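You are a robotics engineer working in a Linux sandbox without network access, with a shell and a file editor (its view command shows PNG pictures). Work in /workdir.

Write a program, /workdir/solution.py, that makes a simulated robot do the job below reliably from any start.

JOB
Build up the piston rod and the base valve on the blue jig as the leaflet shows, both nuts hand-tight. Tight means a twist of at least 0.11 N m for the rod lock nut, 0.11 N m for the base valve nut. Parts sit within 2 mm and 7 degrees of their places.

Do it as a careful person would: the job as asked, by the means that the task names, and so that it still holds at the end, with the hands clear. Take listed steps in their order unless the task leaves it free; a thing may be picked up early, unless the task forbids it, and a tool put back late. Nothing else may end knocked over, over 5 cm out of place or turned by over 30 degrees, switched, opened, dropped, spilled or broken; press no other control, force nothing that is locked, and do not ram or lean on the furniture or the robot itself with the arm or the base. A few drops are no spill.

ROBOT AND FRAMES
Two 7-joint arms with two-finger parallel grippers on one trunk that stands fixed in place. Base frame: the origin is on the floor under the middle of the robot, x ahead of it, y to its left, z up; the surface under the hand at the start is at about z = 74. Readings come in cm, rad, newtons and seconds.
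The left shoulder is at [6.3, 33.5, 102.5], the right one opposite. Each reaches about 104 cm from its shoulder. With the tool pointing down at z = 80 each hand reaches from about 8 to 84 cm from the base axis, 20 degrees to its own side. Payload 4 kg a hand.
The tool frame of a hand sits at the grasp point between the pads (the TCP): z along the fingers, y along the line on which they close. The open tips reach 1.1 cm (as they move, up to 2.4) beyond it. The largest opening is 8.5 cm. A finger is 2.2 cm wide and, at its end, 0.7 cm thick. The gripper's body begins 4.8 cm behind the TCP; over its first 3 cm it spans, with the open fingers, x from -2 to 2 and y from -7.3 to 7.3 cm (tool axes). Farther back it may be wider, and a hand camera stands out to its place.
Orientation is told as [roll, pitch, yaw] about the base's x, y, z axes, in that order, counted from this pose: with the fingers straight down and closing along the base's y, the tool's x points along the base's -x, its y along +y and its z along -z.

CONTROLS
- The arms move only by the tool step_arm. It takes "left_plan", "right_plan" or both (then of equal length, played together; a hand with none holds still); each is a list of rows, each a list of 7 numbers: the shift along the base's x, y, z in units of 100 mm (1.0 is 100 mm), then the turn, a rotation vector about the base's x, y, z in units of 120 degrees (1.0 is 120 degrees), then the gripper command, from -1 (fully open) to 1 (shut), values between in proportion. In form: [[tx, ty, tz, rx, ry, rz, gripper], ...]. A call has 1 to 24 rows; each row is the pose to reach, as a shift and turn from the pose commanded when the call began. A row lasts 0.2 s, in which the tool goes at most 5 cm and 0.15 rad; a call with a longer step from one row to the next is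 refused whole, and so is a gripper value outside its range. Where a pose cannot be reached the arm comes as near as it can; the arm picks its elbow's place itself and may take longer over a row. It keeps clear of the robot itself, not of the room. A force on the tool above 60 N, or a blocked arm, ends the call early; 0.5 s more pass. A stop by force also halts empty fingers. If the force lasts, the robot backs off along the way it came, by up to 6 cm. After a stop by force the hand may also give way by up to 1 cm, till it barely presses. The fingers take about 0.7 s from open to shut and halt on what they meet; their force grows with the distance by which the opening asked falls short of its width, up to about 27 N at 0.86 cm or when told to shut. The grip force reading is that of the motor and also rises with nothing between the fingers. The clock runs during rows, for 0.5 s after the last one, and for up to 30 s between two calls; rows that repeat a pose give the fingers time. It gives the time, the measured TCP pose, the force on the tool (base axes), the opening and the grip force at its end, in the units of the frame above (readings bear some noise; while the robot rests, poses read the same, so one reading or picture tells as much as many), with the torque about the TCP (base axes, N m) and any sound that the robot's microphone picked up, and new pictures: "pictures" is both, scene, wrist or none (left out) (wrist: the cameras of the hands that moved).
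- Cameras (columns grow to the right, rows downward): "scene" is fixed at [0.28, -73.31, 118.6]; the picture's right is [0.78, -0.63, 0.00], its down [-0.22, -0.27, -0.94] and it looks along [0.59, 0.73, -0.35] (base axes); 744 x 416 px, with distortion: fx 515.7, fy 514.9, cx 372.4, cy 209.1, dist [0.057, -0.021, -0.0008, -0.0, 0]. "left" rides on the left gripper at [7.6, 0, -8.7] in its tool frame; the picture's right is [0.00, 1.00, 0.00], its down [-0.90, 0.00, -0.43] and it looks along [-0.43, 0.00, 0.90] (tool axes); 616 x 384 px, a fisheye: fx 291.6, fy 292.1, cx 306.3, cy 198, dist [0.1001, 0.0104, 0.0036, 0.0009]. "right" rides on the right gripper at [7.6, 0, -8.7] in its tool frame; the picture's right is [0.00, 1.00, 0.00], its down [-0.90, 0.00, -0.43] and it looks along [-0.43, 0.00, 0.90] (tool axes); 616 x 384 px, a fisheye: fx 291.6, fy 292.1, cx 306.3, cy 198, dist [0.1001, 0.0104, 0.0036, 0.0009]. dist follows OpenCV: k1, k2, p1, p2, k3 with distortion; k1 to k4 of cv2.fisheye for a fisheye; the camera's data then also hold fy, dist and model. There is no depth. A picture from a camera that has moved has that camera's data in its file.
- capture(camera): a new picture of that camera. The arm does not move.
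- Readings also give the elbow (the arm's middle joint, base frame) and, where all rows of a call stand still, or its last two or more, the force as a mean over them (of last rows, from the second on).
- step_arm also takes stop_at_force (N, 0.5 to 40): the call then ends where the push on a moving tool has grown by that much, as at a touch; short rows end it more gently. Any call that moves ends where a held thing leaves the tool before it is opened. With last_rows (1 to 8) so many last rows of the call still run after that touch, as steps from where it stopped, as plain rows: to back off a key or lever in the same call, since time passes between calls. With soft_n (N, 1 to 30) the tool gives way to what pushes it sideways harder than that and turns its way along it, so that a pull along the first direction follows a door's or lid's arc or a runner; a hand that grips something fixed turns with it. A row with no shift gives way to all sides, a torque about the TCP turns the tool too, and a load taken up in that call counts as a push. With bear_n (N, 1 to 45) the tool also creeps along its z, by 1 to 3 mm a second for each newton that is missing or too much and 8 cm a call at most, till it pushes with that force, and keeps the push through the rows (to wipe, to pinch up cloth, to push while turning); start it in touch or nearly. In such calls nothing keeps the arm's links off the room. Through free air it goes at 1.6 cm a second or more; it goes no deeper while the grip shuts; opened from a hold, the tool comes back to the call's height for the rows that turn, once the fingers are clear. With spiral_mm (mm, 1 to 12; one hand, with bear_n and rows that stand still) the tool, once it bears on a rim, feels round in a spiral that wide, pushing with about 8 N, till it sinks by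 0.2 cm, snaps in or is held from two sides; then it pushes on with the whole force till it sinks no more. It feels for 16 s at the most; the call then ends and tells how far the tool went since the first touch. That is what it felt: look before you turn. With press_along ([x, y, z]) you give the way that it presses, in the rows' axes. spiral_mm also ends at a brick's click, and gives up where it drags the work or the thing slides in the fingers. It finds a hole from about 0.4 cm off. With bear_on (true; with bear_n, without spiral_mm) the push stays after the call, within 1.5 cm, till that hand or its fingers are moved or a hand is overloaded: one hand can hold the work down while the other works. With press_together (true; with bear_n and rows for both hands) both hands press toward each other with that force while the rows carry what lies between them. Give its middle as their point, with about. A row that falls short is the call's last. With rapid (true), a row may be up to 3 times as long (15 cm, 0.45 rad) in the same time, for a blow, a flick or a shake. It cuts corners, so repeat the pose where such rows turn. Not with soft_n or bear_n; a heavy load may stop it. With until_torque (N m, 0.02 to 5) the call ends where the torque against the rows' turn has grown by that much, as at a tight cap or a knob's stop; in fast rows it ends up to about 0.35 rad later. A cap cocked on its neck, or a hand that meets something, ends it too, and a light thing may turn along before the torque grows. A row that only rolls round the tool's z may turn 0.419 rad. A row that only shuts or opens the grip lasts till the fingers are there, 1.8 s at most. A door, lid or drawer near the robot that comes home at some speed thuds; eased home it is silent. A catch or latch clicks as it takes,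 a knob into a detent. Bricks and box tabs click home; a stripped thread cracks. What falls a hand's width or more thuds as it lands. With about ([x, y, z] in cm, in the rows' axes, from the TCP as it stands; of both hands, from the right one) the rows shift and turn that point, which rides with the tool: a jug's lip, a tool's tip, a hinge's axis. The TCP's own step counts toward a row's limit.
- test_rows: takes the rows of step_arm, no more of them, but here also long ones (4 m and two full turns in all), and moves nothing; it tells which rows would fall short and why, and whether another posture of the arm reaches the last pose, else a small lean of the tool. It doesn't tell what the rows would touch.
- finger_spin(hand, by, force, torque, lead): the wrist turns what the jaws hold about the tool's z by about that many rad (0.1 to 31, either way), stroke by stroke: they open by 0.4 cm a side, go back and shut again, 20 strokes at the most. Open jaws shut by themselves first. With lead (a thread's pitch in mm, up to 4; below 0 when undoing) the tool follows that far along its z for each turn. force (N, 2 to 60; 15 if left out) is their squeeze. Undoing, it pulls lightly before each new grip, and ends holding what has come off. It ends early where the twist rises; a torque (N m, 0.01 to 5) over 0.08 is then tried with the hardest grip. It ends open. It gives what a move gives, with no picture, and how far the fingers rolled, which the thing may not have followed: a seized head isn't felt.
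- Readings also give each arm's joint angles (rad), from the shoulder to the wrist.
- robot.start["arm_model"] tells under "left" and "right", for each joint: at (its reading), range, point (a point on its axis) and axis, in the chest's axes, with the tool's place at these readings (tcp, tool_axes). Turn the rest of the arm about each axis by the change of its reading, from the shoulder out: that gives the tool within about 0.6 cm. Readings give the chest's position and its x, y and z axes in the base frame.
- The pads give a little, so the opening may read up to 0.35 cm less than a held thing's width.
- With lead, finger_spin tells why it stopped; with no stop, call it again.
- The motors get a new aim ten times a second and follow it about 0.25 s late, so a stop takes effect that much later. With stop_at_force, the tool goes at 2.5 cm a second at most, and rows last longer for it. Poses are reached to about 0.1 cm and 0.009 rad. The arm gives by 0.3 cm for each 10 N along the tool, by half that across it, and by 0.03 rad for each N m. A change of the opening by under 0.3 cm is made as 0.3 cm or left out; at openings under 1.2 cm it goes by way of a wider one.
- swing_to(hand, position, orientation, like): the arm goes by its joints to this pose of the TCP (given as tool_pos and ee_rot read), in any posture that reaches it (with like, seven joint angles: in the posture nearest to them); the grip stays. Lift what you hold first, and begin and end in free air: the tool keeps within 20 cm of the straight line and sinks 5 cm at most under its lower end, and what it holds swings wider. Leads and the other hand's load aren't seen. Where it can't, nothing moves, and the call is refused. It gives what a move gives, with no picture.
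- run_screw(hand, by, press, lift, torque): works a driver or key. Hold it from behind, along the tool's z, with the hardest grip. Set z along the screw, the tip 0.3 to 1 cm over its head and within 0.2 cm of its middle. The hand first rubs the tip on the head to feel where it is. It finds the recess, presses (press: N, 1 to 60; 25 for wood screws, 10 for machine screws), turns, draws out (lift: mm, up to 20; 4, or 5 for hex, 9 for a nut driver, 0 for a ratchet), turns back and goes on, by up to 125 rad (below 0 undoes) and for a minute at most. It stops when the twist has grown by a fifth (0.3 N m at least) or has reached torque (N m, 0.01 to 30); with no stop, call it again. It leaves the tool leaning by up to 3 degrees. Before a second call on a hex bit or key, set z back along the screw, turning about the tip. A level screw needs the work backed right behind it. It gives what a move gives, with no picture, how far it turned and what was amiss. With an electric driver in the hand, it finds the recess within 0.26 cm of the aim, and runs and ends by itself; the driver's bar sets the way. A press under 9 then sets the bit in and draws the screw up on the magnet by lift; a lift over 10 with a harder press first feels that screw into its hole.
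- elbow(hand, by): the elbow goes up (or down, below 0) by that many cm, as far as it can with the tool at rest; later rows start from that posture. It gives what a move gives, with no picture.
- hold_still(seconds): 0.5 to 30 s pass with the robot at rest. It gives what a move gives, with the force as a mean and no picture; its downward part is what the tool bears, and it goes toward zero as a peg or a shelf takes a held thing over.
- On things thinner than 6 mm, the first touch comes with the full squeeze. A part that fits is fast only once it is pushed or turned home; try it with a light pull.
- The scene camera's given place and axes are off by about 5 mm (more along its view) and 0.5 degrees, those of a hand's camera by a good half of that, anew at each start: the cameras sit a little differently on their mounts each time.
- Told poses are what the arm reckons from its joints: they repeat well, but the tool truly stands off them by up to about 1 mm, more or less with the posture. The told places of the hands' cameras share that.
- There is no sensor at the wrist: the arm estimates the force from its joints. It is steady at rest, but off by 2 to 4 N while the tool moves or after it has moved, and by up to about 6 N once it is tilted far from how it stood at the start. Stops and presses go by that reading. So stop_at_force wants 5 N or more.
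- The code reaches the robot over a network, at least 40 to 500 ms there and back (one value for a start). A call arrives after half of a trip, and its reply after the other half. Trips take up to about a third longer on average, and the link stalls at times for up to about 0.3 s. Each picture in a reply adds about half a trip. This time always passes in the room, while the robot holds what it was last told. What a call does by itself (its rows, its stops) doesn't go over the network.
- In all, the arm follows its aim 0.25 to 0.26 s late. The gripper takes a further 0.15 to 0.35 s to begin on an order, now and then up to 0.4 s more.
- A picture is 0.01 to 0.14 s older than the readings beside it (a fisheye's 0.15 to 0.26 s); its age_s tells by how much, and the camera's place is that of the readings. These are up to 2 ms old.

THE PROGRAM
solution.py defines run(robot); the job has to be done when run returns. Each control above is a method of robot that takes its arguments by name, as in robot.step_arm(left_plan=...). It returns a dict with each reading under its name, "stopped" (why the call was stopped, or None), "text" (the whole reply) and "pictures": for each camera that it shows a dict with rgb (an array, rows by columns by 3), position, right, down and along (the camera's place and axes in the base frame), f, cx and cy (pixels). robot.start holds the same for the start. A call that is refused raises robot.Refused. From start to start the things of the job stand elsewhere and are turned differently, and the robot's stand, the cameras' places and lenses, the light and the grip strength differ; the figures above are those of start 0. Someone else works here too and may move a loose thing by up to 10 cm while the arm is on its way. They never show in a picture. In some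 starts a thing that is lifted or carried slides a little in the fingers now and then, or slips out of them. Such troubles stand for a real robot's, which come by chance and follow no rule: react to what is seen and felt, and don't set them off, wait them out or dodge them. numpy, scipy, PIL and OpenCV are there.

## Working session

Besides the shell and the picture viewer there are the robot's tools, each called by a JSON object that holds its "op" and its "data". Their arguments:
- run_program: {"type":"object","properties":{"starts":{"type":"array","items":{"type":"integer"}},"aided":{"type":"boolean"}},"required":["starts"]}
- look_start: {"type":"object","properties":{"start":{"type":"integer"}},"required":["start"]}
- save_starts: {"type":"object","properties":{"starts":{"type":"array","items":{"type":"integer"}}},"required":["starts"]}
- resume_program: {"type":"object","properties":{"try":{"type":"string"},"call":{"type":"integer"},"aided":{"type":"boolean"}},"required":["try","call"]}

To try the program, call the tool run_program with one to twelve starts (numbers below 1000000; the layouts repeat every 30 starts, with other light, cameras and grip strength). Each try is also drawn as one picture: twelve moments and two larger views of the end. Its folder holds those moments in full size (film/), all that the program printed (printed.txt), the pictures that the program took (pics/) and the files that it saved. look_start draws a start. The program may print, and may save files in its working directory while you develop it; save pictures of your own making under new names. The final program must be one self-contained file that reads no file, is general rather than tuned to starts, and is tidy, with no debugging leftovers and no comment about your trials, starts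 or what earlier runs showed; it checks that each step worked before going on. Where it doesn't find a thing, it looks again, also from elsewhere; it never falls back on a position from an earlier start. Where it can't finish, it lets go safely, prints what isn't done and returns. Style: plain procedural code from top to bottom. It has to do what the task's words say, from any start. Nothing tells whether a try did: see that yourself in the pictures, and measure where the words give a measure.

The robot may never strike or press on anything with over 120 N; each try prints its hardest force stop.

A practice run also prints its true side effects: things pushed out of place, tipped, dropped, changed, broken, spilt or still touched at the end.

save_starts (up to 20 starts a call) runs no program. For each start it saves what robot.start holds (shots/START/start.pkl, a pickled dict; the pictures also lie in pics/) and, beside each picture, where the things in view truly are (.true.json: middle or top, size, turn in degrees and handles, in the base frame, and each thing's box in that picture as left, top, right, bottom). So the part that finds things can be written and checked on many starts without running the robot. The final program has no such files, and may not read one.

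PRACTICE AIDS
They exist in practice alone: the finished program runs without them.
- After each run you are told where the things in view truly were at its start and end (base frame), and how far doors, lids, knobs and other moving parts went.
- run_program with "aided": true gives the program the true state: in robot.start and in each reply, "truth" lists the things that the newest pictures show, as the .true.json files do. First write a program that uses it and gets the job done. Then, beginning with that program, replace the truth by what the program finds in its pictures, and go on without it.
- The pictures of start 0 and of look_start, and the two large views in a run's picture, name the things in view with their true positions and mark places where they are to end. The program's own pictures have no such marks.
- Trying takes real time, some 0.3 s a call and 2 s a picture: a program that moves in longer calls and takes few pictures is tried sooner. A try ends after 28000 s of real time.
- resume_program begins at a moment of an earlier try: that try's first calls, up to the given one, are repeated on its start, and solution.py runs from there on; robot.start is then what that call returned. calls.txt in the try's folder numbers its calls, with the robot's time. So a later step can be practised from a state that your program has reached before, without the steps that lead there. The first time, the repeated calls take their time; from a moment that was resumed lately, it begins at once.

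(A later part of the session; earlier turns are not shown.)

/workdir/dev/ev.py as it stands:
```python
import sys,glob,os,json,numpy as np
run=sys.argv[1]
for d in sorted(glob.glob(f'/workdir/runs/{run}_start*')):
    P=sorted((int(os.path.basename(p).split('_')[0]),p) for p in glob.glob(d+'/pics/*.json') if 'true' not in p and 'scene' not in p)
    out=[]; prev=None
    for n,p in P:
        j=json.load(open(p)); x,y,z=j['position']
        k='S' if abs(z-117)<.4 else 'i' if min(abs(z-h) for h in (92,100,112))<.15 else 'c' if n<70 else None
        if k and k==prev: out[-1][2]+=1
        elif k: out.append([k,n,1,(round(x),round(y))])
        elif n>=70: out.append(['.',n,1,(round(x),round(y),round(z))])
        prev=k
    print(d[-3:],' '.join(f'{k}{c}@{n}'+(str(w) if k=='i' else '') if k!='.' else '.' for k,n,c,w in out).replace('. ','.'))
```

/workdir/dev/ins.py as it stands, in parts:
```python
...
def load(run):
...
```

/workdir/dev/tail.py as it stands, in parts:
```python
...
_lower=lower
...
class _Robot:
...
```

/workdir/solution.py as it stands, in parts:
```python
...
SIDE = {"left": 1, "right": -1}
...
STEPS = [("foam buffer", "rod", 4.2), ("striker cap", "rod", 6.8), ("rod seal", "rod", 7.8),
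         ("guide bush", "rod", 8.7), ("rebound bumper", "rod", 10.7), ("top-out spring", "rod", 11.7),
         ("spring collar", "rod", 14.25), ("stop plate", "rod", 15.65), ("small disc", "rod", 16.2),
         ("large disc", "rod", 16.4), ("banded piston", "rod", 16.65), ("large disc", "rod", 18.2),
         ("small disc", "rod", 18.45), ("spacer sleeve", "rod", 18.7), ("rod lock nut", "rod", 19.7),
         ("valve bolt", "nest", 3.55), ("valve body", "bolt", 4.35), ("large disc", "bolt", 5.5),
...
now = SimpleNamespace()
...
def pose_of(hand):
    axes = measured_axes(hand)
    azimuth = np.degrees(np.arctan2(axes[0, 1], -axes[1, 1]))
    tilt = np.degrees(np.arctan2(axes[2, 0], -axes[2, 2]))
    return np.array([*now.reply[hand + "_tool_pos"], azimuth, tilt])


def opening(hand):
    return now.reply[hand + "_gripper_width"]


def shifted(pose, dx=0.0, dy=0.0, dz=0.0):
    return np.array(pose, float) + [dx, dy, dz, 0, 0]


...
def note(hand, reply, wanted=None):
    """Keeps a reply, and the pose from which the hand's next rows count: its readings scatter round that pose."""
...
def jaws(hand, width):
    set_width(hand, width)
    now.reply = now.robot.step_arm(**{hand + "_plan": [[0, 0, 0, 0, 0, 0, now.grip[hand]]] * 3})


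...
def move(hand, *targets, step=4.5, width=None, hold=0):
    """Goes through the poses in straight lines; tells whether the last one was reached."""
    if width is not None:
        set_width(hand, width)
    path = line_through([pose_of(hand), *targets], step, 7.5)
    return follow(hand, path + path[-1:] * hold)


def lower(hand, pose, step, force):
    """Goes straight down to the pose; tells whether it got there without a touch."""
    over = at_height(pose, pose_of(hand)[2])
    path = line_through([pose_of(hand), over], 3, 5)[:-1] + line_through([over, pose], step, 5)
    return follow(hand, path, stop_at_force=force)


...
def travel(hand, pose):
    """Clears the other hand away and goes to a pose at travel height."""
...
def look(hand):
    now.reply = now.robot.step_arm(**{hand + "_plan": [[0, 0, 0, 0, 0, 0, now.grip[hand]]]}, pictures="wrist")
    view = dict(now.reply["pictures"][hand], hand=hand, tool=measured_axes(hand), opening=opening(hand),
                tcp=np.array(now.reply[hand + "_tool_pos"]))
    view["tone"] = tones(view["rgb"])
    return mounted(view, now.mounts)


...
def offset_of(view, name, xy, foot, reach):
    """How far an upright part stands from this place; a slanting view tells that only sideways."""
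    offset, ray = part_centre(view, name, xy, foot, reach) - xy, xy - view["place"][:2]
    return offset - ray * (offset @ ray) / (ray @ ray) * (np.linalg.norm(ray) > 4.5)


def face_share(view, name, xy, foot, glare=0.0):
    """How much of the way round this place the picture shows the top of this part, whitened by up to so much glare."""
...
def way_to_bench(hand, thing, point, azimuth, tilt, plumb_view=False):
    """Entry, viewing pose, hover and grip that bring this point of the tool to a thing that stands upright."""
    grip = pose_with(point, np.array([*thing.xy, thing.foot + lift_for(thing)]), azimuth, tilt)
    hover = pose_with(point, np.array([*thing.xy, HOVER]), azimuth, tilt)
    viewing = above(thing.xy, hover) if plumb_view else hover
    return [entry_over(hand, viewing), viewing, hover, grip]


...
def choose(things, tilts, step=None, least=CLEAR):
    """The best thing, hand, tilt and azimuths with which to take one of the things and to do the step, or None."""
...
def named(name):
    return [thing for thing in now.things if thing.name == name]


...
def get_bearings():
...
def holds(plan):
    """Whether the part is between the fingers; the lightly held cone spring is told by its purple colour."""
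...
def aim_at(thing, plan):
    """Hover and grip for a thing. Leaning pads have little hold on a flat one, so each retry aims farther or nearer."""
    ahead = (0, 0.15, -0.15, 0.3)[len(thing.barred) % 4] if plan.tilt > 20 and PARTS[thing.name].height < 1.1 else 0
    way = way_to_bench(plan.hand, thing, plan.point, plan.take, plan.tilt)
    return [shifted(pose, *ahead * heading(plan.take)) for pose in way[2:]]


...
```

```bash
cd /workdir/dev; for r in 043 044 045 048; do echo == $r; python ev.py $r | sed 's/\.\.\.*/../g'; done; ls; cat build.sh
```

```text
== 043
410 c1@0 S13@0 c10@40 ..i1@217(55, 11) ..i5@448(71, 31) S12@460 i5@490(64, 37) ..
411 c2@0 S12@6 c10@41 ..i1@223(55, -3) ..S12@420 i5@448(56, -37) ..
412 c2@0 S12@6 c10@40 ..i1@224(60, 0) ..
413 c2@0 S12@6 c9@42 ..i1@215(55, 5) ..S12@356 i5@385(70, 13) ..S24@694 i5@750(54, -14) ..
414 c2@0 S12@6 c10@41 ..i1@225(60, 14) ..
415 c2@0 S12@6 c10@41 ..i1@223(55, 4) ..i8@704(61, -16) ..
416 c2@0 S12@6 c10@41 ..i1@230(55, -5) ..S12@363 i5@392(65, -19) ..S12@513 i5@542(54, 14) ..S12@783 i5@811(58, -16) S12@824 i5@852(68, -29) .i5@874(68, -29) ..i5@904(68, -29) ..i5@967(42, -14) ..
417 c2@0 S12@6 c8@41 ..i1@215(60, -4) ..
418 c2@0 S12@6 c10@41 ..i1@219(54, 19) ..
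419 c2@0 S12@6 c10@41 ..S12@98 i5@131(53, 0) ..i1@289(55, -5) ..
== 044
420 c2@0 S12@6 c10@40 ..i1@217(55, 10) ..
421 c2@0 S12@6 c9@41 ..i5@206(36, -5) S12@219 i5@250(44, 1) ..i1@283(60, -5) ..S12@479 i10@508(33, -15) ..
422 c2@0 S12@6 c10@41 ..i1@213(60, 1) ..S12@353 i5@382(66, -36) .i5@405(66, -36) ..
423 c2@0 S12@6 c9@42 ..i1@233(55, -6) ..S12@302 i5@331(56, -18) ..S12@410 ..i5@789(52, -12) ..
424 c2@0 S12@6 c10@40 ..i1@215(54, 19) ..
425 S1@0 c1@0 S12@6 c10@40 ..i10@161(55, 7) ..i1@265(55, -6) ..
426 c1@0 S13@0 c10@41 ..i1@226(60, 5) ..
427 c2@0 S12@6 c10@41 ..i1@227(55, 11) ..i1@733(66, 1) ..
428 c2@0 S12@6 c10@40 ..i1@219(55, 1) .S12@236 i5@266(65, 5) ..i4@694(68, 5) ..
429 c2@0 S12@6 c10@41 ..i1@234(60, 5) ..
== 045
430 c1@0 S13@0 c10@41 ..i1@229(60, 5) ..
431 c2@0 S12@6 c9@41 ..S12@143 i10@176(72, 29) ..i1@301(65, 9) ..S24@746 i10@802(66, 0) ..S12@925 i5@953(64, -8) ..S12@1031 i5@1059(64, -3) ..
432 c2@0 S12@6 c10@41 ..i1@221(55, 10) ..S12@408 i5@437(54, 0) ..i5@470(54, 0) .i5@496(55, 0) .i5@522(55, -1) .i5@549(55, -1) .i5@572(55, 0) .i5@598(55, 1) ..i5@933(53, -24) ..
433 c2@0 S12@6 c10@41 ..i1@221(55, 11) ..i4@699(41, -29) ..
434 c2@0 S12@6 c10@41 ..i1@225(60, 0) ..i10@638(52, -32) ..
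435 c2@0 S12@6 c9@40 ..i1@221(60, -5) ..i5@355(57, 2) S12@368 i5@398(66, 5) ..
436 c2@0 S12@6 c8@41 ..i5@91(69, 11) ..i1@260(60, -9) ..S12@435 i5@464(50, -12) ..i10@561(50, 8) ..i5@890(66, -28) ..
437 c2@0 S12@6 c10@41 ..i10@151(41, 19) ..i1@259(55, 4) ..i5@755(46, 0) ..
438 c2@0 S12@6 c10@41 ..i1@215(60, 0) ..
439 S1@0 c1@0 S12@6 c10@41 ..i1@223(56, 4) ..i4@675(63, 14) ..
== 048
470 c2@0 S12@6 c9@42 ..i1@224(55, 11) ..S12@399 i3@430(47, 8) .i1@442(55, 13) ..
471 c2@0 S12@6 c10@41 ..i10@220(70, 4) ..i1@283(56, -4) ..
472 c2@0 S12@6 c10@41 ..i1@222(60, 0) ..
473 c2@0 S12@6 c10@40 ..i1@214(55, 5) ..i1@703(66, -4) ..
474 c2@0 S12@6 c10@41 ..i1@219(59, 15) ..
475 c2@0 S12@6 c10@41 ..i1@220(55, 4) ..
476 c2@0 S12@6 c10@41 ..i1@232(55, -5) ..S12@600 i5@630(66, 57) ..
477 S1@0 c1@0 S12@6 c8@41 ..i1@221(60, -5) ..
478 c2@0 S12@6 c10@41 ..i5@94(45, 16) S12@116 i5@149(47, 25) ..i4@221(78, 34) .i4@248(78, 34) .i4@275(79, 34) .i4@302(79, 34) .i4@329(80, 34) .i5@356(74, 38) .i5@385(74, 38) .i5@415(75, 38) ..i1@525(54, 20) ..
491 c2@0 S12@6 c9@41 ..i1@213(64, 10) ..
an.py
an2.py
ba.py
bak
bak2
bak3
bak4
bak5
bak6
bak7
bak8
bak9
base.py
build.sh
chk.py
data_run.py
dio.py
e1.py
e10.py
e11.py
e12.py
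e13.py
e14.py
e15.py
e16.py
e17.py
e18.py
e19.py
e2.py
e20.py
e21.py
e22.py
e23.py
e24.py
e25.py
e26.py
e27.py
e28.py
e3.py
e30.py
e31.py
e32.py
e33.py
e34.py
e35.py
e36.py
e37.py
e38.py
e39.py
e4.py
e40.py
e41.py
e42.py
e43.py
e44.py
e45.py
e46.py
e47.py
e48.py
e48a.py
e49.py
e5.py
e50.py
e51.py
e52.py
e53.py
e54.py
e6.py
e7.py
e8.py
e9.py
ed.py
ev.py
ev2.py
fin.py
fing.py
geo.py
ins.py
lay.pkl
lib.py
mo.py
mo2.py
mont.py
mounts.pkl
old_p2.txt
old_p4.txt
p1_core.py
p2_see.py
p3_plan.py
p4_job.py
pv.py
stock.pkl
surv.pkl
sv.py
t1.py
t2.py
t3.py
t4.py
tail.py
tr.sh
x1.py
x10.py
x11.py
x12.py
x13.py
x14.py
x15.py
x16.py
x2.py
x3.py
x4.py
x5.py
x6.py
x7.py
x8.py
x9.py
x_head.py
#!/bin/bash
cd /workdir/dev; if [ "$1" = final ]; then cat p[0-9]_*.py > ../solution.py; else cat p[0-9]_*.py tail.py $1 > ../solution.py; fi; python -m py_compile ../solution.py && wc -l ../solution.py
```

```bash
cd /workdir/runs; diff 048_start470/solution.py 053_start497/solution.py | head -300
```

```text
50c50
<     "striker cap": Part(4.4, 1.0, 4.4, 0.15, (2.55, 1.28, 0.10, -0.76, 0.05), 1.4, (1.36, 0.10, -0.84)),
---
>     "striker cap": Part(4.4, 1.0, 4.4, 0.06, (2.55, 1.28, 0.10, -0.76, 0.05), 1.4, (1.36, 0.10, -0.84)),
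1195c1195
<     if shift > 0.5:
---
>     if shift > 1.5:
1260a1261,1267
> def aim_at(thing, plan):
>     """Hover and grip for a thing. Leaning pads have little hold on a flat one, so each retry aims farther or nearer."""
>     ahead = (0, 0.15, -0.15, 0.3)[len(thing.barred) % 4] if plan.tilt > 20 and PARTS[thing.name].height < 1.1 else 0
>     way = way_to_bench(plan.hand, thing, plan.point, plan.take, plan.tilt)
>     return [shifted(pose, *ahead * heading(plan.take)) for pose in way[2:]]
> 
> 
1276c1283
<     elif shift < 0.6 and grasp(plan, *way_to_bench(hand, thing, plan.point, plan.take, plan.tilt)[2:]):
---
>     elif shift < 0.6 and grasp(plan, *aim_at(thing, plan)):
```

```bash
cd /workdir/dev; echo -----; cat tail.py; echo ----; cat x16.py; echo ----; cat x15.py; ls -la x*.py
```

```text
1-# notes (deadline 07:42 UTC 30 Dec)
2:Leaflet order: foam(narrow up), cap, seal, bush(flange down), bumper, blue spring, collar, stop plate, small disc, large disc, piston, large disc, small disc, sleeve, lock nut; bolt (head down in hex nest), valve body, large disc, cone spring (wide down), base nut
3:Rod: clamp top z~78, dia 1.2 to shoulder z~89.6, pin 0.8 to tip z~94.5 (thread 93.1..94.5, pitch 1.25, tip face dia .56). truth lists only 16 parts (no bolt, nuts, cone spring)
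4-Wrist: at yaw 0 left can yaw -40..+350, right -350..+60. When a row falls short, the commanded pose resets to reached.
5-dev/geo.py (load, project, ray, onz, ortho, tri), dev/mont.py (mont)
6-Layouts: jig yaw~0, leaflet fixed rel. to jig; parts x 32..94, y -50..50, min spacing 5.3, may touch near jig/leaflet; farthest 90.4 cm from shoulder (vertical tool reaches only ~73). Table z=74.0 always. Tray 3x2 pegs 5.6 apart, discs z 75.9..76.1, tray yaw -59..-120
--
--
27-Pocket corners always along jig short axis. Mover can act twice a start (70). p4_job.py = real job (first version), build.sh builds dev solution (tail.py traces to trace.txt, views.pkl)
28:Run 019 analysed: cone spring = smooth frustum 2.3->1.45, slips at 27 N squeeze (held in start 0 at 20 N). Tracking error = joint quantisation +-.04 (track commanded pose: now.aim). Pin parts stop at the tip if >.08 off. Bolt in-hand fit jumps to pads (limit reach). Rod sighting biased when the camera is off axis (iterate)
29-x_head.py + xN.py = experiments (./build.sh x1.py), start 90 mounts
30:Cone (runs 020-024): w=2.15-.65z over table touch. Hard grips squeeze it out in most starts; light (g 1-4 N, asked <1 mm under width) hold in many; asked ~.1-.15 under => gripper reopens/20 N. t0 better than t38 (V corner off-centre), t15 bad. Truth can't list cone (16 limit).
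31:Run 025: cone: upright hand, preset opening 1.95, lower in .05 steps until finger_force>=1.5 (z~.15-.25 over touch) held 4/4 starts for 20 s; force jumps to 18 N (loses it) if shortfall >~.12; t38 wedge held 3/4.
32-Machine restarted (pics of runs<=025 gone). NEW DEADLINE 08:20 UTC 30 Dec
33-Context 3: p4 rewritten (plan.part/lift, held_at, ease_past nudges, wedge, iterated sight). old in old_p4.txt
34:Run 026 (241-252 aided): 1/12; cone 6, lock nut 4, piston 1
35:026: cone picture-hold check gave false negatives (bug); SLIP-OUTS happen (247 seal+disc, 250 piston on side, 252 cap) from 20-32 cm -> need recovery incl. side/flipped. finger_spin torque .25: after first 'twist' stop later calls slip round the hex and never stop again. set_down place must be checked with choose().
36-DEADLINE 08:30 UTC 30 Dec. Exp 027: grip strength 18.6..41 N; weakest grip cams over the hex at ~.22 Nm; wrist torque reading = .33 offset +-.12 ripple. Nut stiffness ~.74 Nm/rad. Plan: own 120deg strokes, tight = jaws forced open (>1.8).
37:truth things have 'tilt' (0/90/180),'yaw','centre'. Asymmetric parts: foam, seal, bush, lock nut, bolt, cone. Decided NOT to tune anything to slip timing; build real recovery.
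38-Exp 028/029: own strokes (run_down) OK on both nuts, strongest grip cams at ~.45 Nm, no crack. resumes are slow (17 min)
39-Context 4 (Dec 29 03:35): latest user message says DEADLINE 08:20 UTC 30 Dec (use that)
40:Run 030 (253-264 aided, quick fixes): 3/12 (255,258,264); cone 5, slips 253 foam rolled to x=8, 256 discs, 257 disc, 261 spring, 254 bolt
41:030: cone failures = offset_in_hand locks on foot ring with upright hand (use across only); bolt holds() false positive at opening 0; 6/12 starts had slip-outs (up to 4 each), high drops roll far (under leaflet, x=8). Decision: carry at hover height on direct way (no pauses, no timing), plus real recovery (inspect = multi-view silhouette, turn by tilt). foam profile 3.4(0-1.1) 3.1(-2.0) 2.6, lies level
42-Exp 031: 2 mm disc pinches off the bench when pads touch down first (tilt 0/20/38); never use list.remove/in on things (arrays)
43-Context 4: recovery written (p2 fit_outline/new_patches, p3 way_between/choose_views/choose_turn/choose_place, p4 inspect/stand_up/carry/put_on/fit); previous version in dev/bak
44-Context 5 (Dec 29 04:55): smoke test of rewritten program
--
49-x9.py = real job with injected drops (trace DROP). Run 035 = x9 on 284-295
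50:Run 035: 5/12 with ~70 drops; an2.py RUN = per-step story. fails: 284 bolt on jig (grasp), 285 bush flip, 286/290 stop plate false on empty peg, 287 cone beside jig (no plan), 291 stranger at place, 293 spring under leaflet
51-Context 7 (Dec 29 08:05): implementing fixes A-I after run 035 (bak3 = run-035 version)
52-Fixes A-J done (bare_pegs, bulk_height, ON_SIDE, SOFT easing, aside, hands_for, offset_of); e45.py = feasibility on all layouts, e46.py = awkward places (within 1.5 cm of leaflet mostly infeasible). Run 036 = x9
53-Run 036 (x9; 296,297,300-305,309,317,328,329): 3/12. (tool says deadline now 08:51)
-----


# ======== dev only
import pickle as _pk, traceback as _tb
np.set_printoptions(precision=2,suppress=True,linewidth=250,legacy='1.25')
_LOG=[]; _TR=[]; _ST=[]; _N=[0]; _TRUTH=[None]; _TARGET=[None]
def _s(x):
    if isinstance(x,dict): return 'view' if 'rgb' in x else 'dict'
    if isinstance(x,SimpleNamespace) and hasattr(x,'take'): return f'<{x.thing.name} {x.thing.xy} {x.hand} t{x.tilt} {x.take:.0f}/{x.put:.0f} post {getattr(x,"post",None)}>'
    if isinstance(x,SimpleNamespace) and hasattr(x,'way'): return f'<turn {x.thing.name} {x.hand} grip {x.way[-1]} -> t{x.tilt:.0f} w{x.width} pt {x.point} rest {x.rest:.2f}>'
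    if isinstance(x,SimpleNamespace) and hasattr(x,'lean'): return f'<{x.name} {x.xy} foot {x.foot:.1f} lean {_s(x.lean)} to {x.toward:.0f}>'
    if isinstance(x,SimpleNamespace): return '<'+' '.join(f'{k}={_s(v)}' for k,v in vars(x).items())+'>'
    if isinstance(x,(list,tuple)): return '('+','.join(_s(v) for v in x[:8])+')'
    if isinstance(x,(float,np.floating)): return '%.2f'%x
    return str(x)
def _t(s): _TR.append('%4d %6.1f %s%s'%(_N[0],now.reply['clock'],' '*len(_ST),s))
def _true(name,xy):
    return ' '.join(f"{t['name']} {t['centre']} yaw {t['yaw']} tilt {t.get('tilt')}" for t in (_TRUTH[0] or []) if np.hypot(*np.subtract(t['centre'][:2],xy))<3.5)
def _wrap(n,enter=False):
    f=globals()[n]
    def g(*a,**k):
        if enter: _t(f'>{n} {_s(a)}')
        _ST.append(n)
        if n=='inspect': _TARGET[0]=(a[0].name,a[0].xy.copy(),_N[0])
        try: r=f(*a,**k)
        finally: _ST.pop()
        _t(f'{n} {"" if enter else _s(a)} -> {_s(r) if n!="survey" else ""}')
        if n=='take_stock': _t('stock '+' '.join(f'{t.name}{t.xy}{"" if t.lean==0 else t.lean}' for t in now.things)+f' board {_s(now.board)} leaflet {_s(now.leaflet)}')
        if n=='fit_outline': _t('truth '+_true(a[1],a[2]))
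        if n=='carry': h=a[0].hand; _t(f'elbow off {np.array(now.reply[h+"_elbow"])-arm_posture(h,pose_of(h))[2]} joints {now.reply[h+"_joint angles"]-arm_posture(h,pose_of(h))[0]}')
        return r
    globals()[n]=g
for _n in ('fit','take','set_down','wedge','thread_on','screw_on','grasp','survey','inspect','put_on'): _wrap(_n,True)
for _n in ('choose','fit_mounts','take_stock','sight','part_centre','face_share','corner_heading','offset_in_hand','ease_past','holds','strangers_near','carry','way_between','choose_turn','choose_place','fit_outline'): _wrap(_n)
_look=look
def look(hand):
    v=_look(hand); _LOG.append(dict({k:x for k,x in v.items() if k not in('rgb','tone')},clock=now.reply['clock'],call=_N[0],truth=_TRUTH[0],tag=_ST[-1] if _ST else '',step=now.todo[0] if now.todo else None,sighted=dict(now.sighted),jig=getattr(now,'jig',None),board=getattr(now,'board',None),mount=dict(now.mounts),target=_TARGET[0],sum=int(v['rgb'].astype(np.int64).sum()))); return v
_lower=lower
def lower(hand,pose,step,force):
    ok=_lower(hand,pose,step,force)
    if not ok or _ST[-1:]==['wedge']: _t(f'lower{"" if ok else "!"} {hand} want {pose} at {pose_of(hand)} F {now.reply[hand+"_ft_force"]} w {opening(hand)} g {now.reply[hand+"_finger_force"]} {(now.reply["stopped"] or "")[:70]}')
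    return ok
_move=move
def move(hand,*t,**k):
    ok=_move(hand,*t,**k)
    if not ok: _t(f'move! {hand} want {np.array(t[-1])} at {pose_of(hand)} F {now.reply[hand+"_ft_force"]} w {opening(hand)} {(now.reply["stopped"] or "")[:110]}')
    return ok
class _Robot:
    def __init__(s,r): s.r=r; s.Refused=r.Refused; s.start=r.start
    def __getattr__(s,n):
        def g(**k):
            _N[0]+=1
            try: r=getattr(s.r,n)(**k)
            except s.Refused as e: _t(f'REFUSED {n} {str(k)[:200]} {str(e)[:300]}'); raise
            _TRUTH[0]=r.pop('truth',None)
            x=[l for l in r['text'].split('\n') if l and not l.startswith(('left_','right_','chest','clock','left joints','right joints','stopped in'))]
            if n=='finger_spin': h=k['hand']; _t(f'spin {r[h+"_tool_pos"]} yaw {np.degrees(r[h+"_ee_rot"][2]):.0f} F {r[h+"_ft_force"]} w {r[h+"_gripper_width"]} {x}'[:300])
            elif x and not k.get('pictures'): _t(f'text {n} {x}'[:300])
            elif n!='step_arm' and r['stopped']: _t(f'stopped {n} {r["stopped"]}')
            return r
        return g
_run=run
def run(robot):
    try: _run(_Robot(robot))
    except Exception: print(_tb.format_exc()[-900:])
    finally:
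        _pk.dump(_LOG,open('views.pkl','wb')); open('trace.txt','w').write('\n'.join(_TR)+'\n')
----

_P=0.33; _DROPS={}
_rng=[None]
_carry0=carry
def _drop_note(plan,kind):
    _DROPS[len(now.done)]=_DROPS.get(len(now.done),0)+1; _t(f'DROP {plan.thing.name} {kind} {pose_of(plan.hand)}')
def carry(plan,goal):
    if _rng[0] is None: _rng[0]=np.random.default_rng(int(now.robot.start['pictures']['scene']['rgb'][::7,::7].sum()))
    rng=_rng[0]; h=plan.hand
    if _ST[-1]=='put_on' and len(now.done) not in _DROPS and rng.random()<_P*(1.5 if plan.thing.name in ONE_WAY else .8):
        way=way_between(h,pose_of(h),goal,plan.width,PARTS[plan.thing.name].size/2)
        if way is not None:
            path=line_through([pose_of(h),*way],3,7.5); k=int(rng.integers(len(path)))
            move(h,*path[:k+1],step=3.1)
            p=pose_of(h); q=p+[0,0,1,0,rng.uniform(-60,15)]
            if np.isfinite(way_cost(h,[p,q],[plan.width+2],blocks_for(h))): move(h,q)
            if holds(plan):
                move(h,shifted(pose_of(h),*rng.uniform(-1.5,1.5,2)),step=1,width=plan.width+2); _drop_note(plan,'carry'); move(h,shifted(pose_of(h),dz=3)); jaws(h,0)
            return False
    return _carry0(plan,goal)
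def _over(n):
    f=globals()[n]
    def g(plan,step):
        rng=_rng[0]; h=plan.hand
        if len(now.done) not in _DROPS and rng.random()<(.25 if n=='screw_on' else .05):
            p=pose_of(h); move(h,shifted(p,*rng.normal(0,.05 if n=='screw_on' else .5,2))); jaws(h,plan.width+2); _drop_note(plan,'over'); move(h,shifted(p,dz=4)); jaws(h,0); move(h,shifted(p,dz=4)); 
            if n=='thread_on': jaws(h,0); return False
            jaws(h,3); move(h,shifted(p,dz=1.5)); jaws(h,0)
        return f(plan,step)
    globals()[n]=g
_over('thread_on'); _over('screw_on')

# plus: a forced aiming error for flat parts (by start), and a compact report
_P=0.22
for _n in ('drag_clear',): _wrap(_n,True)
_aim0=aim_at
def _bias(): return (-0.25,0,0.2,-0.25)[int(round(now.robot.start['left_tool_pos'][0]*100))%4]
def aim_at(thing,plan):
    b=_bias()*(plan.tilt>20 and PARTS[thing.name].height<1.1 and thing.foot!=PEG_SEAT)
    return [shifted(p,*b*heading(plan.take)) for p in _aim0(thing,plan)]
_g1=grasp; _F={}
def grasp(plan,hover,grip):
    r=_g1(plan,hover,grip)
    if not r: _F[plan.thing.name]=_F.get(plan.thing.name,0)+1
    return r
_run1=run
def run(robot):
    _run1(robot); print('bias',_bias(),'drops',len(_DROPS),'drags',sum('>drag_clear' in l for l in _TR),'failed grasps',_F)
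----

def run(robot):
    now.robot, now.hand, now.aim = robot, None, {}
    for hand in SIDE: note(hand, robot.start)
    now.grip = {hand: -1.0 for hand in SIDE}; h='left'
    for x,y,az,t in ((76.95,33.45,0,38),(77.62,33.4,0,38),(78.46,33.31,0,38),(76.95,33.45,5,38),(76.95,33.45,10,38),(77.6,33.0,0,38),(77.6,31.5,0,38),(76.95,33.45,0,33),(76.95,33.45,0,44)):
        grip=np.array([x,y,76.57,az,t]); hover=at_height(grip,81.92); out=[]
        def rec(n): out.append(f'{n} dz{pose_of(h)[2]-(hover if n=="h" else grip)[2]:.2f} j{np.array(now.reply[h+"_joint angles"])[[2,4,5]]}')
        travel(h,entry_over(h,hover)); _move(h,shifted(hover,-.3),width=7.4,hold=1); c=now.reply['clock']; _move(h,hover,width=5.3,hold=4); rec('h')
        a=_lower(h,shifted(grip,dz=.6),.4,9); b=_lower(h,grip,.15,9); rec(f'{a:d}{b:d}'); jaws(h,3.4); rec('j')
        print(x,y,az,t,'p%.2f'%arm_posture(h,grip)[0][5],*out,'%.0fs'%(now.reply['clock']-c)); _move(h,hover)
-rw-r--r-- 1 agent agent 2742 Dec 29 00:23 x1.py
-rw-r--r-- 1 agent agent 1031 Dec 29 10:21 x10.py
-rw-r--r-- 1 agent agent 1520 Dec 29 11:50 x11.py
-rw-r--r-- 1 agent agent 1198 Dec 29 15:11 x12.py
-rw-r--r-- 1 agent agent 5002 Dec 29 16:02 x13.py
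-rw-r--r-- 1 agent agent 1374 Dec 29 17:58 x14.py
-rw-r--r-- 1 agent agent  950 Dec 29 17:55 x15.py
-rw-r--r-- 1 agent agent 2411 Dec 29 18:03 x16.py
-rw-r--r-- 1 agent agent 2336 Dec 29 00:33 x2.py
-rw-r--r-- 1 agent agent 2148 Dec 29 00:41 x3.py
-rw-r--r-- 1 agent agent 2103 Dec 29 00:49 x4.py
-rw-r--r-- 1 agent agent 1501 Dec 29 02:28 x5.py
-rw-r--r-- 1 agent agent  567 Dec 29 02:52 x6.py
-rw-r--r-- 1 agent agent 1716 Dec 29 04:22 x7.py
-rw-r--r-- 1 agent agent 3444 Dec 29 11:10 x8.py
-rw-r--r-- 1 agent agent 1693 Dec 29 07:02 x9.py
-rw-r--r-- 1 agent agent  904 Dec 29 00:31 x_head.py
```

```bash
cd /workdir/dev; python - <<'E'
import glob,json,os,numpy as np
for s,lo,hi in (('497',600,800),('497',1170,1470),('492',815,900),('499',760,830)):
    P=sorted((int(os.path.basename(p).split('_')[0]),p) for p in glob.glob(f'/workdir/runs/053_start{s}/pics/*.json') if 'true' not in p)
    print(s,[(n,os.path.basename(p).split('_')[1][:1],np.round(json.load(open(p))['position'],1).tolist()) for n,p in P if lo<=n<=hi and abs(json.load(open(p))['position'][2]-117)>.5])
print(json.load(open(P[10][1])))
E
```

```text
497 [(612, 'l', [61.2, 8.2, 107.6]), (617, 'r', [60.2, -2.5, 94.6]), (619, 'r', [60.1, -2.5, 94.6]), (623, 'r', [69.9, 2.7, 93.7]), (627, 'r', [60.1, -2.4, 94.6]), (629, 'r', [60.0, -2.5, 94.6]), (634, 'r', [69.8, 2.5, 93.7]), (642, 'r', [55.5, -6.4, 94.6]), (650, 'r', [55.5, -6.2, 93.5]), (654, 'r', [54.9, -5.3, 97.2]), (658, 'r', [60.1, -2.4, 98.1]), (660, 'r', [60.1, -2.4, 98.1]), (664, 'r', [42.4, -2.0, 93.6]), (673, 'r', [55.0, -5.5, 97.2]), (681, 'r', [54.9, -5.4, 93.7]), (685, 'r', [72.0, -21.2, 93.7]), (693, 'r', [54.9, -5.6, 97.2]), (702, 'r', [54.9, -5.4, 94.7]), (706, 'r', [72.2, 0.2, 91.6]), (718, 'r', [72.2, 0.1, 91.7]), (723, 'r', [60.0, -10.0, 100.0]),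 (726, 'r', [50.2, -27.0, 100.0]), (729, 'r', [44.3, -1.0, 100.1]), (732, 'r', [75.8, -19.1, 100.1]), (735, 'r', [66.5, 1.2, 100.0]), (742, 'l', [73.9, -0.0, 90.6]), (754, 'l', [73.8, 0.0, 90.6]), (760, 'r', [60.0, -10.0, 100.1]), (763, 'r', [50.2, -26.8, 100.0]), (766, 'r', [44.2, -0.9, 100.0]), (769, 'r', [75.6, -19.0, 100.1]), (772, 'r', [66.5, 1.2, 100.0]), (779, 'l', [58.5, 0.1, 90.6]), (790, 'l', [58.5, -0.1, 90.6]), (796, 'r', [59.9, -10.1, 100.0]), (799, 'r', [50.1, -26.8, 100.1])]
497 [(1174, 'r', [58.3, -0.1, 90.7]), (1265, 'r', [63.6, -5.2, 92.1]), (1268, 'r', [57.0, -16.9, 92.0]), (1271, 'r', [52.8, 1.0, 92.0]), (1274, 'r', [74.6, -11.5, 92.0]), (1277, 'r', [68.2, 2.5, 92.1]), (1283, 'r', [60.2, -10.3, 100.0]), (1286, 'r', [50.4, -27.2, 100.1]), (1289, 'r', [44.4, -1.3, 100.0]), (1292, 'r', [75.9, -19.5, 100.1]), (1295, 'r', [66.7, 0.9, 100.0]), (1300, 'r', [72.4, -0.2, 91.7]), (1315, 'r', [72.3, -0.2, 91.5]), (1317, 'r', [52.4, -0.0, 91.2]), (1324, 'r', [60.1, -2.5, 95.1]), (1326, 'r', [60.0, -2.5, 95.1]), (1330, 'r', [46.0, 0.0, 90.7]), (1342, 'r', [52.0, 4.9, 90.6]), (1348, 'l', [46.0, -0.0, 91.9]), (1351, 'l', [32.5, -0.1, 92.0]), (1354, 'l', [45.9, 12.5, 92.0]), (1357, 'l', [46.0, -12.6, 92.0]), (1360, 'l', [55.0, -0.1, 91.9]), (1366, 'r', [46.3, -0.1, 90.7]), (1379, 'r', [53.9, 1.2, 90.6]), (1386, 'l', [46.2, -0.2, 92.0]), (1389, 'l', [32.7, -0.2, 91.9]), (1392, 'l', [46.2, 12.3, 91.9]), (1395, 'l', [46.2, -12.9, 92.0]), (1398, 'l', [55.2, -0.3, 92.0]), (1404, 'r', [46.2, -0.2, 90.7]), (1418, 'r', [49.0, 6.8, 90.6]), (1420, 'r', [61.4, -1.6, 94.2]), (1421, 'r', [61.4, -1.6, 94.2]), (1427, 'r', [66.6, 1.4, 91.3]), (1430, 'r', [61.5, -1.6, 94.8]), (1435, 'l', [60.0, -2.4, 95.0]), (1437, 'l', [59.9, -2.4, 95.0]), (1441, 'l', [52.5, 13.0, 90.6]), (1445, 'l',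 [52.4, 13.0, 90.6]), (1453, 'l', [61.3, -1.8, 94.2])]
492 [(821, 'r', [54.9, -5.5, 94.7]), (825, 'r', [60.0, -2.5, 95.1]), (827, 'r', [60.2, -2.6, 95.1]), (831, 'r', [52.9, -24.1, 90.7]), (847, 'r', [60.3, -22.9, 90.6]), (852, 'r', [53.0, -24.3, 92.0]), (855, 'r', [41.2, -17.5, 92.0]), (858, 'r', [59.3, -13.4, 92.0]), (861, 'r', [46.7, -35.1, 92.0]), (864, 'r', [60.7, -28.7, 92.0]), (869, 'r', [52.8, -24.0, 90.7]), (882, 'r', [58.6, -19.1, 90.7]), (884, 'r', [61.4, -1.8, 94.3]), (885, 'r', [61.4, -1.8, 94.3]), (892, 'r', [66.6, 1.4, 91.2]), (895, 'r', [61.5, -1.8, 94.8]), (899, 'r', [60.0, -2.5, 95.1])]
499 [(767, 'r', [54.7, -5.5, 97.1]), (775, 'r', [54.8, -5.5, 94.8]), (780, 'l', [72.5, 2.5, 90.6]), (785, 'l', [66.6, 15.4, 92.0]), (788, 'l', [66.6, 29.0, 92.0]), (791, 'l', [54.1, 15.3, 92.0]), (794, 'l', [66.7, 6.5, 92.1]), (800, 'l', [72.5, 2.6, 90.6]), (815, 'l', [72.5, 2.5, 90.6]), (817, 'l', [71.8, 19.0, 90.2]), (824, 'l', [59.9, -2.5, 95.0]), (826, 'l', [60.0, -2.6, 95.0]), (828, 'l', [60.0, -2.7, 95.0])]
{'position': [55.04, -37.92, 117.01], 'right': [0.0004, -1.0, 0.0008], 'down': [-0.9919, -0.0002, 0.1269], 'along': [-0.1269, -0.0007, -0.9919], 'f': 291.6, 'cx': 306.3, 'cy': 198.0, 'fy': 292.1, 'dist': [0.1001, 0.0104, 0.0036, 0.0009], 'model': 'fisheye', 'age_s': 0.22}
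```

```bash
cd /workdir/runs; ls */trace.txt | cut -d_ -f1 | uniq -c
```

```text
      4 019
      1 020
      3 021
      2 022
      2 023
      6 024
      4 025
     12 026
      1 027
      1 028
      1 029
     12 030
      2 031
      3 032
      6 033
     12 034
     12 035
     12 036
     12 037
     12 040
     12 041
      6 046
      6 047
      1 049
      1 051
      8 052
```

```bash
cd /workdir/runs; python - <<'E'
import glob,re
for f in sorted(glob.glob('04*/trace.txt')+glob.glob('05*/trace.txt')):
    L=open(f).read().split('\n')
    for i,l in enumerate(L):
        if '>wedge' in l:
            j=i+1; seq=[]
            while 'wedge  ->' not in L[j]:
                m=re.search(r'want \[([^\]]*)\] at \[([^\]]*)\].* w ([\d.]+) g ([\d.]+)',L[j])
                if m: seq.append((float(m.group(2).split()[2]),float(m.group(3)),float(m.group(4))))
                j+=1
            res=next((L[k].rsplit('->',1)[1].strip() for k in range(j,min(j+8,len(L))) if re.search(r'\bgrasp  ->',L[k])),'?')
            hand='L' if 'left' in l else 'R'
            print(f[:3],f[9:12],hand,res[:1],len(seq),'z%.2f'%seq[-1][0],'w',seq[0][1],seq[-1][1],'g',' '.join(str(s[2]) for s in seq))
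E
```

```text
040 360 R T 7 z76.69 w 1.83 1.88 g 0.0 0.0 0.1 0.1 0.8 0.4 1.2
040 363 R F 7 z76.67 w 1.91 1.95 g 0.1 0.1 0.1 0.0 0.0 0.7 1.5
040 363 R T 9 z76.62 w 1.91 1.95 g 0.1 0.1 0.1 0.0 0.0 0.2 0.1 0.7 1.5
040 364 L T 7 z76.67 w 1.87 1.91 g 0.1 0.1 0.1 0.0 0.4 0.7 1.4
040 365 R T 8 z76.63 w 1.84 1.91 g 0.1 0.2 0.0 0.1 0.1 0.1 0.7 2.2
040 368 R T 9 z76.60 w 1.89 1.97 g 0.0 0.0 0.1 0.0 0.0 0.0 0.4 0.4 0.7
040 373 R T 7 z76.71 w 1.91 1.94 g 0.1 0.0 0.0 0.2 0.6 0.9 1.3
040 374 R T 6 z76.73 w 1.85 1.87 g 0.1 0.0 0.1 0.0 0.1 1.7
040 375 R T 6 z76.75 w 1.82 1.92 g 0.0 0.1 0.0 0.1 0.9 2.0
040 376 R T 6 z76.75 w 1.88 1.96 g 0.1 0.0 0.1 1.1 1.0 1.8
040 378 R F 7 z76.67 w 1.92 2.0 g 0.0 0.0 0.0 0.0 0.2 0.3 1.3
040 378 R T 8 z76.63 w 1.89 1.96 g 0.0 0.0 0.0 0.0 0.0 0.8 0.8 1.6
040 380 R T 7 z76.71 w 1.87 1.91 g 0.0 0.0 0.1 0.0 0.1 0.4 1.2
040 381 R T 6 z76.82 w 1.87 1.9 g 0.0 0.3 0.0 0.2 0.4 1.8
041 382 R T 6 z76.75 w 1.84 1.89 g 0.1 0.0 0.1 0.0 0.6 1.2
041 383 R T 4 z76.76 w 1.86 1.94 g 0.0 0.0 0.0 1.2
041 384 R T 6 z76.73 w 1.93 1.96 g 0.1 0.0 0.3 0.5 0.6 1.4
041 385 R T 6 z76.72 w 1.9 1.97 g 0.0 0.2 0.2 0.1 0.6 1.3
041 386 R T 7 z76.74 w 1.85 1.91 g 0.3 0.2 0.2 0.6 0.8 1.1 1.3
041 387 R T 7 z76.70 w 1.88 1.91 g 0.1 0.1 0.1 0.1 1.1 1.1 1.7
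041 388 L T 9 z76.55 w 1.92 1.96 g 0.2 0.1 0.1 0.0 0.1 0.1 0.4 0.0 1.2
041 389 R T 7 z76.71 w 1.87 1.91 g 0.1 0.3 0.1 0.0 0.7 1.1 1.4
041 391 R T 9 z76.70 w 1.88 1.92 g 0.0 0.1 0.1 0.2 0.1 0.1 0.1 1.1 1.5
041 392 R T 7 z76.73 w 1.89 1.92 g 0.1 0.0 0.2 0.2 0.7 1.1 1.9
041 405 R T 6 z76.74 w 1.84 1.92 g 0.1 0.0 0.1 0.1 0.7 1.1
041 406 R T 8 z76.68 w 1.91 1.97 g 0.0 0.2 0.2 0.0 0.1 0.1 0.3 1.5
046 451 R T 11 z76.58 w 1.94 1.94 g 0.1 0.0 0.0 0.0 0.0 0.0 0.0 0.0 0.0 0.0 0.1
046 452 R T 7 z76.69 w 1.87 1.92 g 0.2 0.0 0.0 0.0 0.2 0.6 1.2
046 454 L T 10 z76.57 w 1.93 2.0 g 0.0 0.1 0.1 0.1 0.4 0.3 0.3 1.0 1.1 1.7
046 456 R F 7 z76.65 w 1.92 2.01 g 0.0 0.1 0.0 0.2 0.1 0.9 1.1
046 456 R F 9 z76.62 w 1.92 2.01 g 0.0 0.1 0.0 0.1 0.4 0.1 0.1 0.9 1.6
046 456 R T 8 z76.63 w 1.92 1.95 g 0.0 0.0 0.0 0.1 0.1 0.6 0.1 1.2
047 467 L F 7 z76.72 w 1.89 1.96 g 0.1 0.5 0.0 0.1 0.1 0.7 1.9
052 479 R T 2 z76.95 w 1.92 1.92 g 0.2 1.4
052 480 R T 8 z76.69 w 1.89 1.95 g 0.1 0.1 0.1 0.2 0.5 0.1 0.8 1.4
052 480 R T 7 z76.68 w 1.91 1.95 g 0.0 0.0 0.0 0.9 0.1 0.9 1.2
052 481 R T 9 z76.70 w 1.89 1.92 g 0.1 0.1 0.1 0.0 0.0 0.2 0.7 0.5 1.3
052 482 R T 7 z76.73 w 1.92 1.96 g 0.0 0.1 0.0 0.2 0.1 1.0 1.6
052 482 R T 5 z76.79 w 1.88 1.92 g 0.0 0.1 0.1 0.0 1.2
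052 483 R T 8 z76.69 w 1.92 1.96 g 0.1 0.0 0.0 0.0 0.4 1.0 0.8 1.8
052 484 L F 7 z76.65 w 1.87 1.87 g 0.1 0.1 0.1 0.0 0.0 0.8 1.2
052 484 L T 7 z76.71 w 1.87 1.91 g 0.1 0.1 0.0 0.1 1.1 0.5 0.9
052 484 L T 7 z76.69 w 1.87 1.91 g 0.1 0.0 0.1 0.1 0.8 0.9 1.2
052 485 R T 10 z76.53 w 1.89 2.0 g 0.1 0.1 0.0 0.0 0.0 0.3 1.0 0.6 1.0 1.8
052 486 R T 7 z76.73 w 1.92 1.96 g 0.1 0.0 0.1 0.0 0.1 0.5 1.9
052 486 R T 4 z76.85 w 1.89 1.89 g 0.5 0.0 0.0 1.2
```

```bash
cd /workdir/dev
cat > x17.py <<'E'

_CFG=[None]; _SEQ=[None]
def wedge(hand, grip):
    free=opening(hand); thr,extra=_CFG[0][1:3]; seq=[]
    for height in np.arange(0.35+_CFG[0][3], -0.18, -0.05):
        _lower(hand, shifted(grip, dz=height), 0.2, 12)
        g=now.reply[hand+"_finger_force"]; seq.append(g)
        if g >= thr or (thr<1.3 and opening(hand) > free + 0.07):
            if extra==0: break
            extra-=1
    _SEQ[0]=f'free {free:.2f} h {height:.2f} z {pose_of(hand)[2]-grip[2]:.2f} w {opening(hand):.2f} g {seq[-5:]}'
def run(robot):
    robot=_Robot(robot)
    now.robot, now.hand, now.aim = robot, None, {}
    for hand in SIDE: note(hand, robot.start)
    now.grip, now.mounts = {hand: -1.0 for hand in SIDE}, {hand: np.zeros(6) for hand in SIDE}
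    now.todo, now.done, now.things, now.not_there, now.bare_pegs = list(STEPS), [], [], [], []
    now.jig, now.leaflet, now.board, now.first_map, now.sighted = None, None, None, None, {}
    out=[]
    try:
        get_bearings(); thing=named('cone spring')[0]; plan=choose([thing],(0,7)); h=plan.hand
        travel(h,plan.way[0])
        cfgs=[(0,1.2,0,0),(0,2.2,0,0),(-.15,1.2,0,.25),(-.15,2.2,0,.25),(0,3.5,0,0),(-.3,1.2,0,.5),(-.3,2.2,0,.5)]*2
        for cfg in cfgs:
            _CFG[0]=cfg; plan.spare=cfg[0]
            way=way_to_bench(h,thing,plan.point,plan.take,plan.tilt,True)
            move(h,way[1],width=4.9,hold=1); v=look(h)
            thing.xy=thing.xy+offset_of(v,thing.name,thing.xy,thing.foot,.84)
            if face_share(v,thing.name,thing.xy,thing.foot)<.5: out.append('lost'); break
            hover,grip=aim_at(thing,plan)
            move(h,hover,width=1.9+cfg[0],hold=4); lower(h,shifted(grip,dz=.6+cfg[3]),.4,9); wedge(h,grip); low=pose_of(h)
            move(h,shifted(grip,dz=2),step=.3); g1=now.reply[h+'_finger_force']
            move(h,hover,step=1.5); move(h,shifted(grip,dz=1.5),hover,shifted(grip,dz=1.5),step=1,hold=20); g2=now.reply[h+'_finger_force']
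            move(h,hover,step=1.5); ok=holds(plan)
            out.append(f'{cfg[:2]} {h[0]} {_SEQ[0]} up {g1} {g2} {"OK" if ok else "--"}')
            if ok: lower(h,shifted(low,dz=.1),.3,9)
            jaws(h,3.2); move(h,hover,step=1.5)
    except Exception: print(_tb.format_exc()[-900:])
    open('cone.txt','w').write('\n'.join(out)+'\n'); open('trace.txt','w').write('\n'.join(_TR)+'\n')
    print(''.join('+' if o.endswith('OK') else '-' for o in out))
E
./build.sh x17.py
```

```text
1653 ../solution.py
```

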